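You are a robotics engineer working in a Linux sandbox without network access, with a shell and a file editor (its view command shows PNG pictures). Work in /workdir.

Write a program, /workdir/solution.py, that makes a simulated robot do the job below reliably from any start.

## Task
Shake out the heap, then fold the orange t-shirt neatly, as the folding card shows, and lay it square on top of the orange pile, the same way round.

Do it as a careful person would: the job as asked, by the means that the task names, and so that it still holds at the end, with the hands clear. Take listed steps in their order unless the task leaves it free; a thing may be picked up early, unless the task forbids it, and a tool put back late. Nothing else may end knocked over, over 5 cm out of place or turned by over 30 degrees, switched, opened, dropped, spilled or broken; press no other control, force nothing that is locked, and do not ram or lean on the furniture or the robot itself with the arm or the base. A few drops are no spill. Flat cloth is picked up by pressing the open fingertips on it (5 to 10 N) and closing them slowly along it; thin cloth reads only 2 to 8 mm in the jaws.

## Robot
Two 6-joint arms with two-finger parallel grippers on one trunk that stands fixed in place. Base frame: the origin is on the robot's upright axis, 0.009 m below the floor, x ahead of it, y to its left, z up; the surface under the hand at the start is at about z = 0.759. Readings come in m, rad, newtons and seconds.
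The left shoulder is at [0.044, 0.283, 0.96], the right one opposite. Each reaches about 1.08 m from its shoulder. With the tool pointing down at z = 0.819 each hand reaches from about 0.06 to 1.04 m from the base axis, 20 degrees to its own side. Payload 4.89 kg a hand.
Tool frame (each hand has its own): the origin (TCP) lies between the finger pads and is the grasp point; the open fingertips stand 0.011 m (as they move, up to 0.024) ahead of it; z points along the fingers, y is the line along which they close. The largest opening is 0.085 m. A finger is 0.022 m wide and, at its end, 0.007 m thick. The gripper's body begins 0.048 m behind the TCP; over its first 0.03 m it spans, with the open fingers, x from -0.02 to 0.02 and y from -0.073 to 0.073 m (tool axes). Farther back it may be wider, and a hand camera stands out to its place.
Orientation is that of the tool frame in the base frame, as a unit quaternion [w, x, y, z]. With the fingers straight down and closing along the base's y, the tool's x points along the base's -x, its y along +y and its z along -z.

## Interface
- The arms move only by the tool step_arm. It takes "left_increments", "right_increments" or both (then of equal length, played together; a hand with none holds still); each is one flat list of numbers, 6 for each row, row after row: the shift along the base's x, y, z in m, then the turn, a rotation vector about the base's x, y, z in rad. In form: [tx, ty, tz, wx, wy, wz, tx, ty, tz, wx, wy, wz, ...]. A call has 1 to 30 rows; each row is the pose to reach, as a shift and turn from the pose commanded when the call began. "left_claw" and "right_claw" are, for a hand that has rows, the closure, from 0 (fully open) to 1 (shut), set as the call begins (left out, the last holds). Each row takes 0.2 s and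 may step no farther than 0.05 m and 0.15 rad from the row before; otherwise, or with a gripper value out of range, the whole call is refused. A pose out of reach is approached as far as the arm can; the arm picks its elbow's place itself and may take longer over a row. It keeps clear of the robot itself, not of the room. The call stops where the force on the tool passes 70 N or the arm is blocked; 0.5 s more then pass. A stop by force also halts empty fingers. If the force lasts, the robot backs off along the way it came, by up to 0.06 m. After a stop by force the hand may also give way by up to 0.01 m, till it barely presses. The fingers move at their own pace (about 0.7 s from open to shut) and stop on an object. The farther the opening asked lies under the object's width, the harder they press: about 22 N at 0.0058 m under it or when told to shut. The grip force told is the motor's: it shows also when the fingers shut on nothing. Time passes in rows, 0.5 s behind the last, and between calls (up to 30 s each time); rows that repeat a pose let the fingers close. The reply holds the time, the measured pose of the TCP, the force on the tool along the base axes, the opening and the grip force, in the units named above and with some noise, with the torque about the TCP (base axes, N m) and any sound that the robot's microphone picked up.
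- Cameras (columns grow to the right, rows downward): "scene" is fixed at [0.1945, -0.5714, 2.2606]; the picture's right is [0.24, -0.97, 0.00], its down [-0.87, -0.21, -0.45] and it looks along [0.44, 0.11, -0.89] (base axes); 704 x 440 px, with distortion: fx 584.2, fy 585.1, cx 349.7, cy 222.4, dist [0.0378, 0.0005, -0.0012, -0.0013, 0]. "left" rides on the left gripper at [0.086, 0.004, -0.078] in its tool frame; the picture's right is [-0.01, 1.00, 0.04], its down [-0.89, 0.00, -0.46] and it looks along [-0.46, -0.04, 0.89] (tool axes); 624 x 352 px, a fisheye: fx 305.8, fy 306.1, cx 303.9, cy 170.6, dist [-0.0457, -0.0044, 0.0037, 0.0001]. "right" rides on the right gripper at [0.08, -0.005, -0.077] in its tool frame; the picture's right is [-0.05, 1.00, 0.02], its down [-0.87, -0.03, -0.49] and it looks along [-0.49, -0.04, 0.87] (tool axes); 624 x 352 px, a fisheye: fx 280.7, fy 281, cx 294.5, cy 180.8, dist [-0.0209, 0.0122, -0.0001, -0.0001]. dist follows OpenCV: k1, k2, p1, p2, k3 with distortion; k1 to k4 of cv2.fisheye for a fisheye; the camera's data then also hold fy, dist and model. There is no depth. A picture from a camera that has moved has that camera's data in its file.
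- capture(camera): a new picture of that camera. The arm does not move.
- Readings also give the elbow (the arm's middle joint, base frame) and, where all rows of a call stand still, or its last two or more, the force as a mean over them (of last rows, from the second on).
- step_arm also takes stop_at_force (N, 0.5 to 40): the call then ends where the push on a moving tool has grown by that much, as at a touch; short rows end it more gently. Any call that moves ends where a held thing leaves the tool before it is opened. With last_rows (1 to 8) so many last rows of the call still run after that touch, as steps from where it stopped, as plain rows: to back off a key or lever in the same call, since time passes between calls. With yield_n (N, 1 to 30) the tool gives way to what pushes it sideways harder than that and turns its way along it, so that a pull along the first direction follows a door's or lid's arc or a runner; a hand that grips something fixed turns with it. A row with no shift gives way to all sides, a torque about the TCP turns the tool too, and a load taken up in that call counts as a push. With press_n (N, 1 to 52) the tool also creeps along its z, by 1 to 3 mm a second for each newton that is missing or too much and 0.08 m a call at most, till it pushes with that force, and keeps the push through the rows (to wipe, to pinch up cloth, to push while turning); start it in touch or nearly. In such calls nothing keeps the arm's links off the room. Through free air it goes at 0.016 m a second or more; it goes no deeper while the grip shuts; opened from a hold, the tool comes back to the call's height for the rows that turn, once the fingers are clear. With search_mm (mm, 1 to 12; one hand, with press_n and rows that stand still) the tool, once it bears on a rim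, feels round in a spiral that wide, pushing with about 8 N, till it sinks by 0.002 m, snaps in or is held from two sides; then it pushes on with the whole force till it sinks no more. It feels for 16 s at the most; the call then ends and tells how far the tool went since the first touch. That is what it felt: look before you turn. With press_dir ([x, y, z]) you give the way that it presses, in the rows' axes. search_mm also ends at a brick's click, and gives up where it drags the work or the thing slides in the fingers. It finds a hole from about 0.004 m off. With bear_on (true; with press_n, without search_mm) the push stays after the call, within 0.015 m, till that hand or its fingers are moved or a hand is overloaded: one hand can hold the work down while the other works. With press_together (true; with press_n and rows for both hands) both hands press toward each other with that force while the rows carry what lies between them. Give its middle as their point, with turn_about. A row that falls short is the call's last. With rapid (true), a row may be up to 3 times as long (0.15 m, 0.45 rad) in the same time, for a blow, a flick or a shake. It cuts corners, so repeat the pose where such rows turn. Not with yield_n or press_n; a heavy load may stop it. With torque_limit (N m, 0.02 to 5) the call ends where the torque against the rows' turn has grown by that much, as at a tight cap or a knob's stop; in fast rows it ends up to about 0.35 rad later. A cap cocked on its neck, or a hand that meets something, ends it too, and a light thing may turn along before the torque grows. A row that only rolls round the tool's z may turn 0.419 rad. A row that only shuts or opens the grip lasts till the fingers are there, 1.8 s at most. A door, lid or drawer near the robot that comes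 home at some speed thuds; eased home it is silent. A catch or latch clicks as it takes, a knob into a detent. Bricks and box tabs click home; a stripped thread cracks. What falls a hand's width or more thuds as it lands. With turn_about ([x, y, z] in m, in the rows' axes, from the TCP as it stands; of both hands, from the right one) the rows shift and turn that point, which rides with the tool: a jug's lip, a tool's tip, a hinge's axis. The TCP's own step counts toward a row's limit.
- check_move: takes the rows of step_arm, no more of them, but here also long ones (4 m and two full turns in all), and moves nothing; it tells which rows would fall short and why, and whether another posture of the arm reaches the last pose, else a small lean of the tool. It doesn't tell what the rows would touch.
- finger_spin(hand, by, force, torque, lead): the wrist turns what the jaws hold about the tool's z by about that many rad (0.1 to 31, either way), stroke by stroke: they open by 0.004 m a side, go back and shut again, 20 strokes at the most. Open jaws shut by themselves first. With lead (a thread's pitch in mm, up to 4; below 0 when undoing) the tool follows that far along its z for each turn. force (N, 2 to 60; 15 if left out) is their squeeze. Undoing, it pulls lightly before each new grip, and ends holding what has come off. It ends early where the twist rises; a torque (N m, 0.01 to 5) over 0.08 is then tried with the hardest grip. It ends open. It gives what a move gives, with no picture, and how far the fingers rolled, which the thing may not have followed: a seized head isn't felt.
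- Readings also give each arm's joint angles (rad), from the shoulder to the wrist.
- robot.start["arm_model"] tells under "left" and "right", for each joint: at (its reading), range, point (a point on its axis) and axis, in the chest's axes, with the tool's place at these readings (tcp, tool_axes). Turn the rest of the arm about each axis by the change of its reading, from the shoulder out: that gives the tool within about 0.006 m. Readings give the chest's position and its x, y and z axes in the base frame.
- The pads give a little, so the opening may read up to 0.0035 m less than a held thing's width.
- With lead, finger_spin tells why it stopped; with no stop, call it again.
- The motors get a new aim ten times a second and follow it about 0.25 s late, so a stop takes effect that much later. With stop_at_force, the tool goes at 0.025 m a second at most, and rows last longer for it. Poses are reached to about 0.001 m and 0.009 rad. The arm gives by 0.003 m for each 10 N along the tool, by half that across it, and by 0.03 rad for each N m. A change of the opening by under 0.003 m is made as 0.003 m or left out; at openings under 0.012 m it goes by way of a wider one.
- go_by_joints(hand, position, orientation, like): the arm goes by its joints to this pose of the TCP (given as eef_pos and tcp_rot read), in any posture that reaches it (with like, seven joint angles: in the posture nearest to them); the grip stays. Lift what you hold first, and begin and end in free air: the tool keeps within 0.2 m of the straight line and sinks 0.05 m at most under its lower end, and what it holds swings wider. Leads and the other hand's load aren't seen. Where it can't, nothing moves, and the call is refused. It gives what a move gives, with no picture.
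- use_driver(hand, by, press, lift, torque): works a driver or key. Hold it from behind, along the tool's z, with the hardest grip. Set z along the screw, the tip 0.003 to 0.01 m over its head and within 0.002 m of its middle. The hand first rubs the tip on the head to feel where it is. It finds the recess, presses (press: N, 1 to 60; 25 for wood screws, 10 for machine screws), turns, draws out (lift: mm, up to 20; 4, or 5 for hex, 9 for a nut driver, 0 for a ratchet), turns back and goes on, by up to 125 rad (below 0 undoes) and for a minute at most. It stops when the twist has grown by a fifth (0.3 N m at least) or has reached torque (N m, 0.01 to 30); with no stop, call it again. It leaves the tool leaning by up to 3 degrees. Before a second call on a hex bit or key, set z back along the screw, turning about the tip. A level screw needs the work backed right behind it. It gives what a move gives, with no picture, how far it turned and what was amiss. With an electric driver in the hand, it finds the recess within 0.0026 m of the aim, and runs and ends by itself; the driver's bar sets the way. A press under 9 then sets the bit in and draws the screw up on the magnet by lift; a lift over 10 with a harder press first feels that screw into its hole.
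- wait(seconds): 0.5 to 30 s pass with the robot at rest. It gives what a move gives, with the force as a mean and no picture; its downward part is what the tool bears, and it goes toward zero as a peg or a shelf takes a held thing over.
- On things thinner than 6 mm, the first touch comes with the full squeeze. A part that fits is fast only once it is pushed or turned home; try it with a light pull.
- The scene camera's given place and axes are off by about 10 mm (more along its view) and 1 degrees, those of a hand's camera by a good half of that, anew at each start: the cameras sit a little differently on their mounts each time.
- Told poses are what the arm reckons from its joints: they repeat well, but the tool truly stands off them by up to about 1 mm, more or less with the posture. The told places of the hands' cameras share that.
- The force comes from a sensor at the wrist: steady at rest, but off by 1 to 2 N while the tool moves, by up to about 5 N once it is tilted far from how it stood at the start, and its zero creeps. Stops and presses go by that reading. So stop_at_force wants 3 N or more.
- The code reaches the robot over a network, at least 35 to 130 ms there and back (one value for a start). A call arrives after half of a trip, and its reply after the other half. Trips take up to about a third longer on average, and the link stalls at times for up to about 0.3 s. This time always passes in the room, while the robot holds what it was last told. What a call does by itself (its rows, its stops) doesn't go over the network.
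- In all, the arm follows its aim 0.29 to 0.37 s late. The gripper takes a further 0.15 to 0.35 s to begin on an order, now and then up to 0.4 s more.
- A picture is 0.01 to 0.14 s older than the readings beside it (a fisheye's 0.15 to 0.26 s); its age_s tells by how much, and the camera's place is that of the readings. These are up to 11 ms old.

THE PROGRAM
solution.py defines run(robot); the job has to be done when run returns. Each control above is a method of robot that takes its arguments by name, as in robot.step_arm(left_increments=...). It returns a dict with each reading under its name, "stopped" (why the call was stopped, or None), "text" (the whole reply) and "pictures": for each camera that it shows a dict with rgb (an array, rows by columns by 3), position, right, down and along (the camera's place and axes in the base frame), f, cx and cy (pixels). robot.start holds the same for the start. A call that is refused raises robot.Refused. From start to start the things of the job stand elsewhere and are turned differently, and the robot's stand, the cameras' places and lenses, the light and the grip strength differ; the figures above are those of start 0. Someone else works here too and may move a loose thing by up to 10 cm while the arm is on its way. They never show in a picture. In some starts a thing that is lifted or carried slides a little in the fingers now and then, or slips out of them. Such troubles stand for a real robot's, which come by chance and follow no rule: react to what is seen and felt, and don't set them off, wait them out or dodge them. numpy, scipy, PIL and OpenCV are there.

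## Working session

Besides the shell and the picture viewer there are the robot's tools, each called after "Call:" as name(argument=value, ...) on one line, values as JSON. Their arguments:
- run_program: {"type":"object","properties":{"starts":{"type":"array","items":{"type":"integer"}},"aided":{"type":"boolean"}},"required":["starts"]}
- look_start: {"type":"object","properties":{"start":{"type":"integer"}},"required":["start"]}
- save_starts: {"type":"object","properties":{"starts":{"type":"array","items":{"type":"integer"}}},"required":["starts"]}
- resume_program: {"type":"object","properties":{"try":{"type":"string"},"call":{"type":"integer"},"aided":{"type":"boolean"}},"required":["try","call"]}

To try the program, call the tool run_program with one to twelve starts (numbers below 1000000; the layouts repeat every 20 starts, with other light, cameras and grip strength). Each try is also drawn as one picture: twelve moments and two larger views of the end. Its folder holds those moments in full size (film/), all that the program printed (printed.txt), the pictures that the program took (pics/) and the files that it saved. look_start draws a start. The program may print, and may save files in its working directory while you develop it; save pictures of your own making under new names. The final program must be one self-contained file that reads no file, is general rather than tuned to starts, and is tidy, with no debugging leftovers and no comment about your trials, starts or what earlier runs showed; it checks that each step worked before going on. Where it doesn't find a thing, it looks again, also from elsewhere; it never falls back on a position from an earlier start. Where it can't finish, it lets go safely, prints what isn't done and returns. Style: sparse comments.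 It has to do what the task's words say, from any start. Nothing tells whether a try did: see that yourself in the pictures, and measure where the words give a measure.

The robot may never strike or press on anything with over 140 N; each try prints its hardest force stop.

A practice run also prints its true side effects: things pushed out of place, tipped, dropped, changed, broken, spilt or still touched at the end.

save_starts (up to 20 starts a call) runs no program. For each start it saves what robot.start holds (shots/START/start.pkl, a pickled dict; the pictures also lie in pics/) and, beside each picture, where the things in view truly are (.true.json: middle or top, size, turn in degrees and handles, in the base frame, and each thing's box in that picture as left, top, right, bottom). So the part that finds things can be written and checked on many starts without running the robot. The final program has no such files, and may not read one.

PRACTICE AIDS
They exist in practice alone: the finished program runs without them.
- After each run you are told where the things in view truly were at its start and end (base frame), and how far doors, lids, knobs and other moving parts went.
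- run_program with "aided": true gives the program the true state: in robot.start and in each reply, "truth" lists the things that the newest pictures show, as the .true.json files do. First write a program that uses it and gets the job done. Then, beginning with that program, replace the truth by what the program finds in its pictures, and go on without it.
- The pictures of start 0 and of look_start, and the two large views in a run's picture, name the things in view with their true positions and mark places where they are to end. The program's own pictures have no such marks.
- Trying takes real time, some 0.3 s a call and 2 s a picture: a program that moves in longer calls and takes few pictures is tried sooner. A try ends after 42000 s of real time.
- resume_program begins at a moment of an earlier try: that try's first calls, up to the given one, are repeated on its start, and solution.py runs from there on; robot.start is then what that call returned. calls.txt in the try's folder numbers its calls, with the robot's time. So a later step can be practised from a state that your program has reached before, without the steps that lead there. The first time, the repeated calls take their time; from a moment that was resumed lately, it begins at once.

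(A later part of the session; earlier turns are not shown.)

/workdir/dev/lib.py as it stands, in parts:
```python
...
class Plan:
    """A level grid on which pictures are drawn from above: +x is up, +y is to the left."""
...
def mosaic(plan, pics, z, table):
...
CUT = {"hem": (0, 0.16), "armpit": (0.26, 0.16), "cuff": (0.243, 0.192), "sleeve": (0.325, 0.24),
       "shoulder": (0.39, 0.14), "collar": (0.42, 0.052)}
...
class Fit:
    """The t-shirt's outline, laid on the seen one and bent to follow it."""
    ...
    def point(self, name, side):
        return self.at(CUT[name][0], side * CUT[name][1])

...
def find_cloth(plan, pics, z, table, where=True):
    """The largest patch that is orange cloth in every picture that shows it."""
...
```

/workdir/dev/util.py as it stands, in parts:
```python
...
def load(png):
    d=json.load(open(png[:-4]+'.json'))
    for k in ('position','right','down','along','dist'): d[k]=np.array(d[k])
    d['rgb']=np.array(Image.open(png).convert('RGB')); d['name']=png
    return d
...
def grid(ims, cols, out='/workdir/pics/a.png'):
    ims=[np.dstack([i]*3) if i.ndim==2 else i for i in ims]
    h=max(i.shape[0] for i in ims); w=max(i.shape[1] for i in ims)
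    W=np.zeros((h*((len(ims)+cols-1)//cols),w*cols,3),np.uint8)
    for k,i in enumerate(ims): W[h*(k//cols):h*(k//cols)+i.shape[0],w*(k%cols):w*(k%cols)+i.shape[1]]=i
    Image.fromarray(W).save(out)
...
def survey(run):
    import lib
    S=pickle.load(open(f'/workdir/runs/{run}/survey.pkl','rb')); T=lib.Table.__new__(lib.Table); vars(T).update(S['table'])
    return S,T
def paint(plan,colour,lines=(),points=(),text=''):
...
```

View /workdir/pics/a.png

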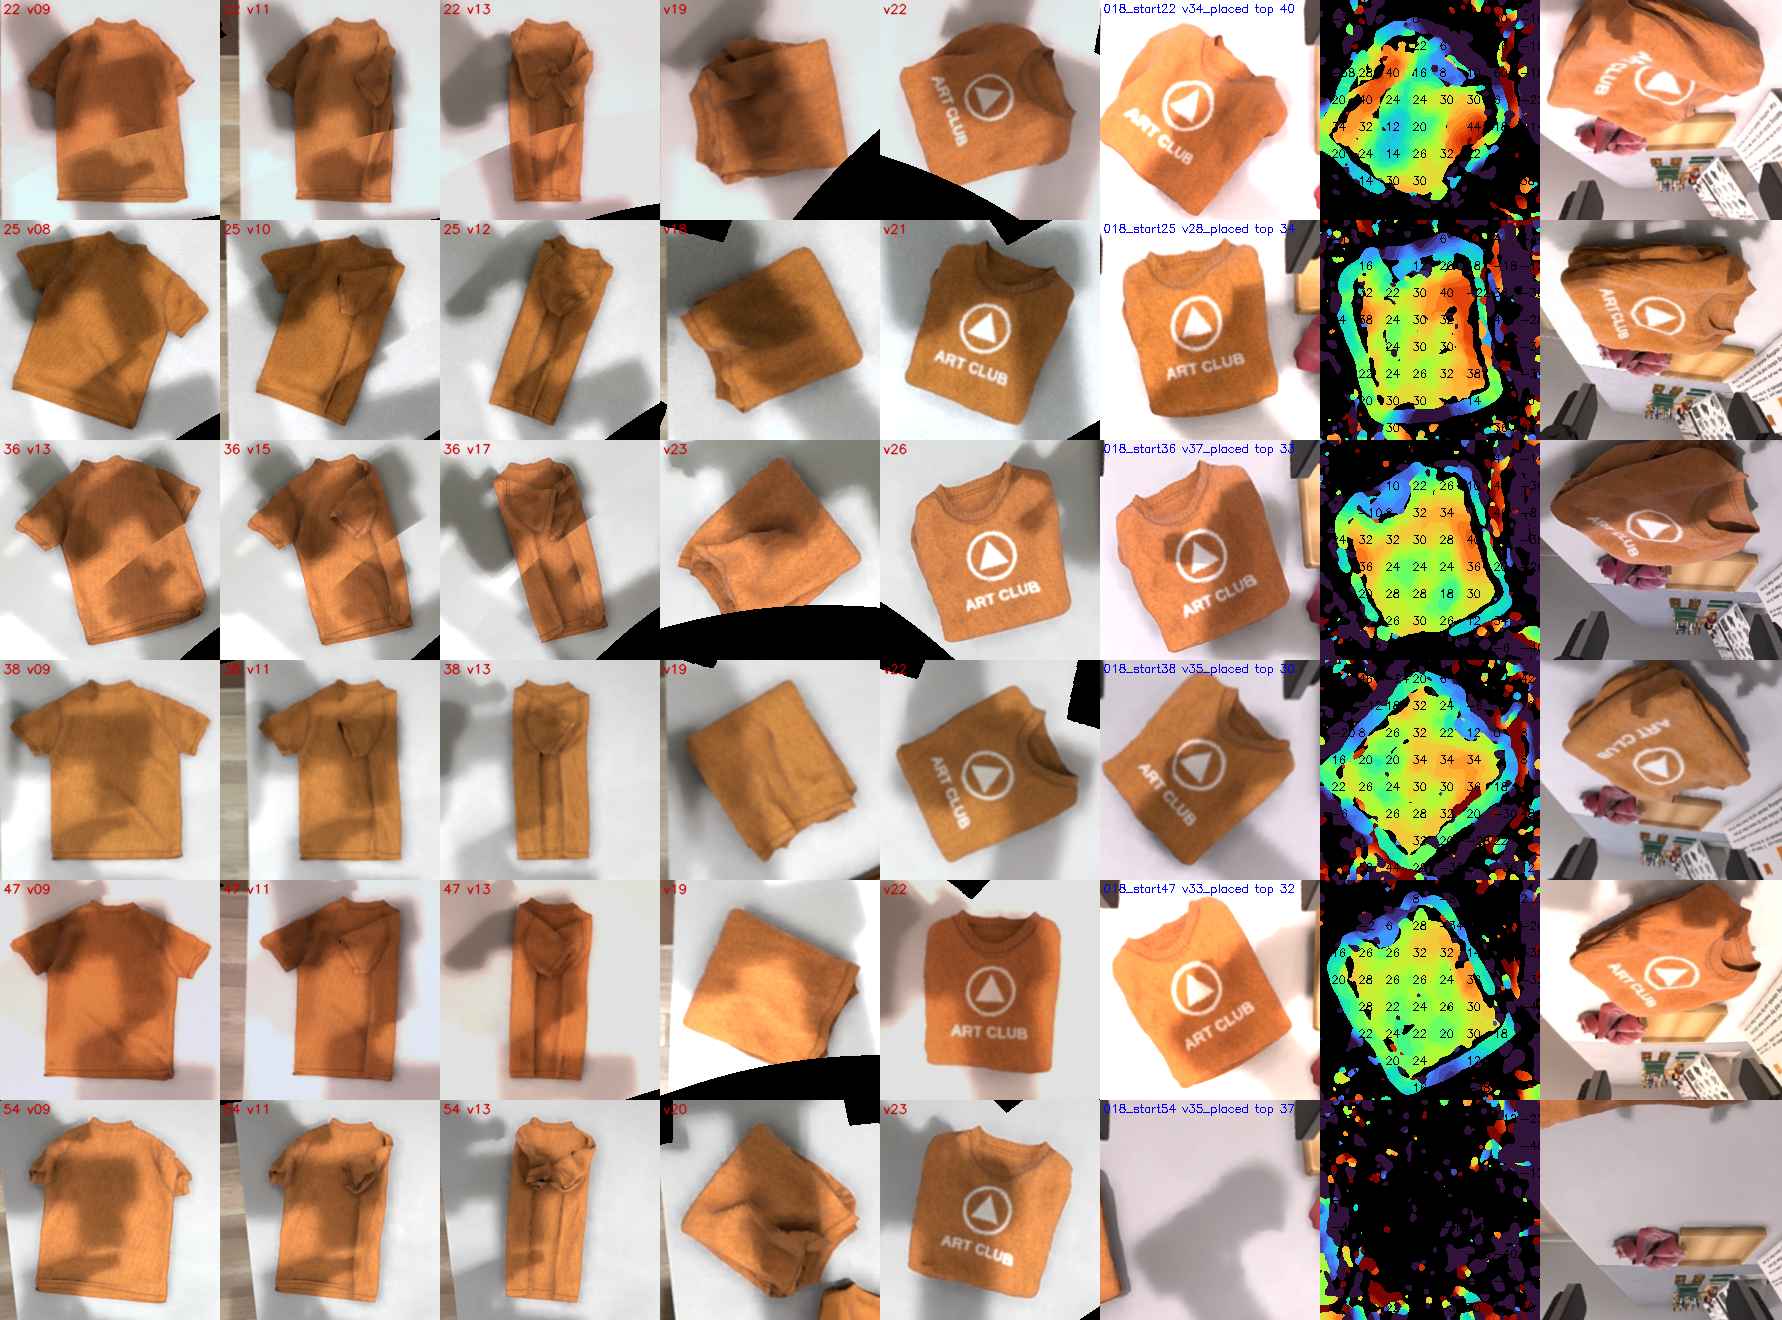

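```bash
cd /workdir/dev && cat > t9.py <<'E'
import sys
from util import *
from lib import *
np.set_printoptions(precision=3,suppress=True,linewidth=200)
ims=[]
for a in sys.argv[1:]:
    run,n=a.split(':'); S,T=survey(run)
    f=glob.glob(f'/workdir/runs/{run}/v{n}_*.pkl')[0]; V=pickle.load(open(f,'rb')); c=np.array(V['truth']['centre'][:2]); plan=Plan(c-0.35,c+0.35,0.002)
    C=find_cloth(plan,V['pics'],V['z'],T,np.linalg.norm(plan.xy-S['pile'][:2],axis=-1)>0.17); F=Fit(C)
    own=np.array(V['truth']['own_corners']); q=lambda p:(np.array(p)[...,:2]-F.shift)@F.axes
    print(a,round(C.area,4),np.array([F.miss,F.rest]),q(own).ravel(),'top',round(V['truth']['top_z']-T.z,3),'span',np.array([np.linalg.norm(F.point(k,1)-F.point(k,-1)) for k in CUT]))
    plan=Plan(c-0.29,c+0.29,0.0013)
    ims.append(paint(plan,mosaic(plan,V['pics'],V['z'],T)[0]**0.8,[F.model@F.axes.T+F.shift],own,text=a))
grid(ims,4)
E
python3 t9.py 018_start22:06 018_start22:08 018_start54:06 018_start54:08 018_start36:06 018_start36:08 018_start36:10 018_start36:12 018_start25:05 018_start25:07 018_start38:08 018_start47:08
```

```text
018_start22:06 0.1016 [0.025 0.004] [ 0.057  0.155  0.059 -0.156  0.321 -0.236  0.303  0.192] top 0.026 span [0.312 0.32  0.377 0.462 0.265 0.098]
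018_start22:08 0.1355 [0.013 0.004] [ 0.007 -0.164  0.001  0.153  0.297  0.209  0.29  -0.174] top 0.025 span [0.314 0.294 0.345 0.409 0.258 0.097]
018_start54:06 0.097 [0.025 0.005] [ 0.069  0.16   0.06  -0.15   0.322 -0.237  0.299  0.201] top 0.037 span [0.311 0.315 0.373 0.454 0.266 0.099]
018_start54:08 0.1365 [0.01  0.004] [-0.002 -0.156  0.007  0.16   0.282  0.182  0.298 -0.185] top 0.037 span [0.319 0.312 0.366 0.406 0.259 0.095]
018_start36:06 0.0548 [0.031 0.01 ] [ 0.096  0.121  0.189  0.005  0.331 -0.219  0.219  0.159] top 0.06 span [0.25  0.297 0.353 0.443 0.251 0.099]
018_start36:08 0.0991 [0.02  0.006] [ 0.029 -0.147  0.263 -0.093  0.296  0.218  0.33  -0.221] top 0.035 span [0.219 0.302 0.361 0.472 0.275 0.103]
018_start36:10 0.138 [0.01  0.004] [ 0.024  0.131  0.006 -0.128  0.282 -0.145  0.334  0.227] top 0.029 span [0.288 0.314 0.379 0.451 0.273 0.101]
018_start36:12 0.1404 [0.012 0.004] [ 0.012 -0.122  0.009  0.143  0.338  0.224  0.292 -0.216] top 0.033 span [0.299 0.301 0.362 0.461 0.269 0.093]
018_start25:05 0.0988 [0.024 0.004] [ 0.054  0.151  0.063 -0.155  0.317 -0.23   0.296  0.205] top 0.041 span [0.31  0.316 0.374 0.463 0.267 0.096]
018_start25:07 0.1465 [0.005 0.003] [ 0.002 -0.155 -0.002  0.152  0.315  0.229  0.334 -0.231] top 0.02 span [0.314 0.322 0.381 0.488 0.278 0.098]
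018_start38:08 0.1467 [0.006 0.003] [-0.001 -0.162 -0.004  0.154  0.331  0.233  0.333 -0.229] top 0.021 span [0.314 0.32  0.383 0.489 0.278 0.1  ]
018_start47:08 0.1458 [0.006 0.003] [ 0.011 -0.151 -0.     0.154  0.331  0.235  0.337 -0.23 ] top 0.021 span [0.316 0.321 0.381 0.491 0.277 0.098]
```

View /workdir/pics/a.png

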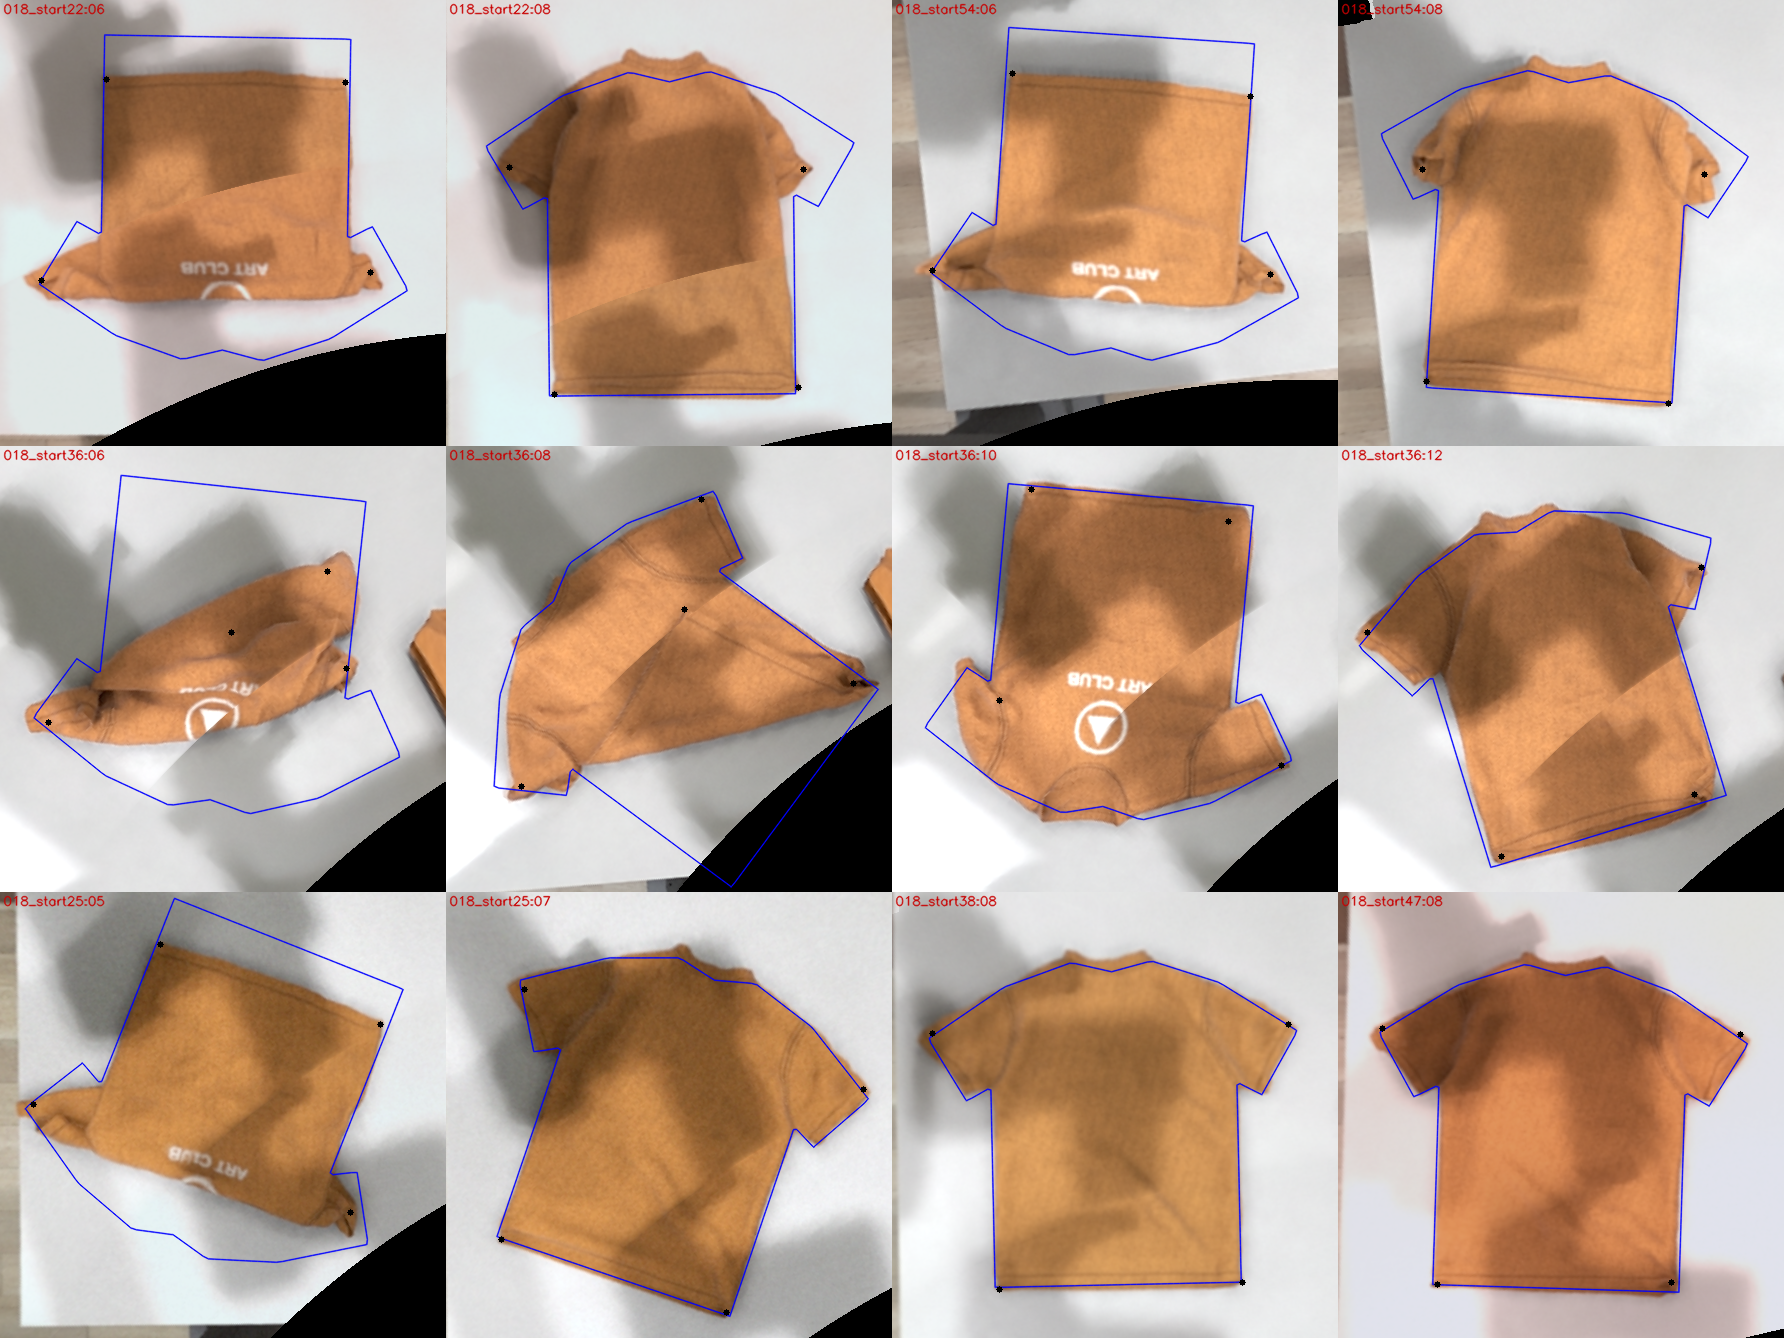

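```bash
cd /workdir/runs && python3 -c "
import cv2,glob,numpy as np,sys
sys.path.insert(0,'../dev'); from util import grid
grid([cv2.imread(x)[...,::-1] for x in ['018_start54/v27_hover.jpg','018_start25/v26_hover.jpg','017_start21/v07_hover.jpg','018_start47/v05_hover.jpg']],1)"; grep -n "stops so far: 1" 018_start54/notes.txt | head -1 | cut -c1-300; grep "released" 018_start54/notes.txt | head -1; grep -h -A1 "== laid" 018_start38/notes.txt | tail -2
```

```text
26:== released real 1065 sim 98.6 L [ 0.338 -0.084  0.886] 0.03 [-0.2 -0.2 -0.5] R [ 0.306 -0.523  0.876] 0.0305 [ 0.5 -0.3  0.7] ['left hand out of reach, approached as far as the arm can: row 3 (row 3: the arm would meet the other arm; short by 0.013 m and 0.017 rad)', 'right hand out of reach, ap
== released real 1065 sim 98.6 L [ 0.338 -0.084  0.886] 0.03 [-0.2 -0.2 -0.5] R [ 0.306 -0.523  0.876] 0.0305 [ 0.5 -0.3  0.7] ['left hand out of reach, approached as far as the arm can: row 3 (row 3: the arm would meet the other arm; short by 0.013 m and 0.017 rad)', 'right hand out of reach, approached as far as the arm can: row 3 (row 3: the arm would meet the other arm; short by 0.021 m and 0.0 rad)', 'stops so far: 1', 'stopped in row 4 (left hand): the arm was blocked (arm near the other arm); the commanded pose is now the measured one']
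== laid real 3275 sim 287.5 L [ 0.5   -0.265  0.809] 0.0053 [ 2.  -1.1  0.1] R [ 0.387 -0.315  0.809] 0.005 [-0.6  0.1  0.8] 
     own [[0.579, -0.421, 0.799], [0.475, -0.459, 0.802], [0.531, -0.379, 0.804], [0.468, -0.416, 0.814]] neck [0.52, -0.468, 0.797] open 0.28 top 0.828
```

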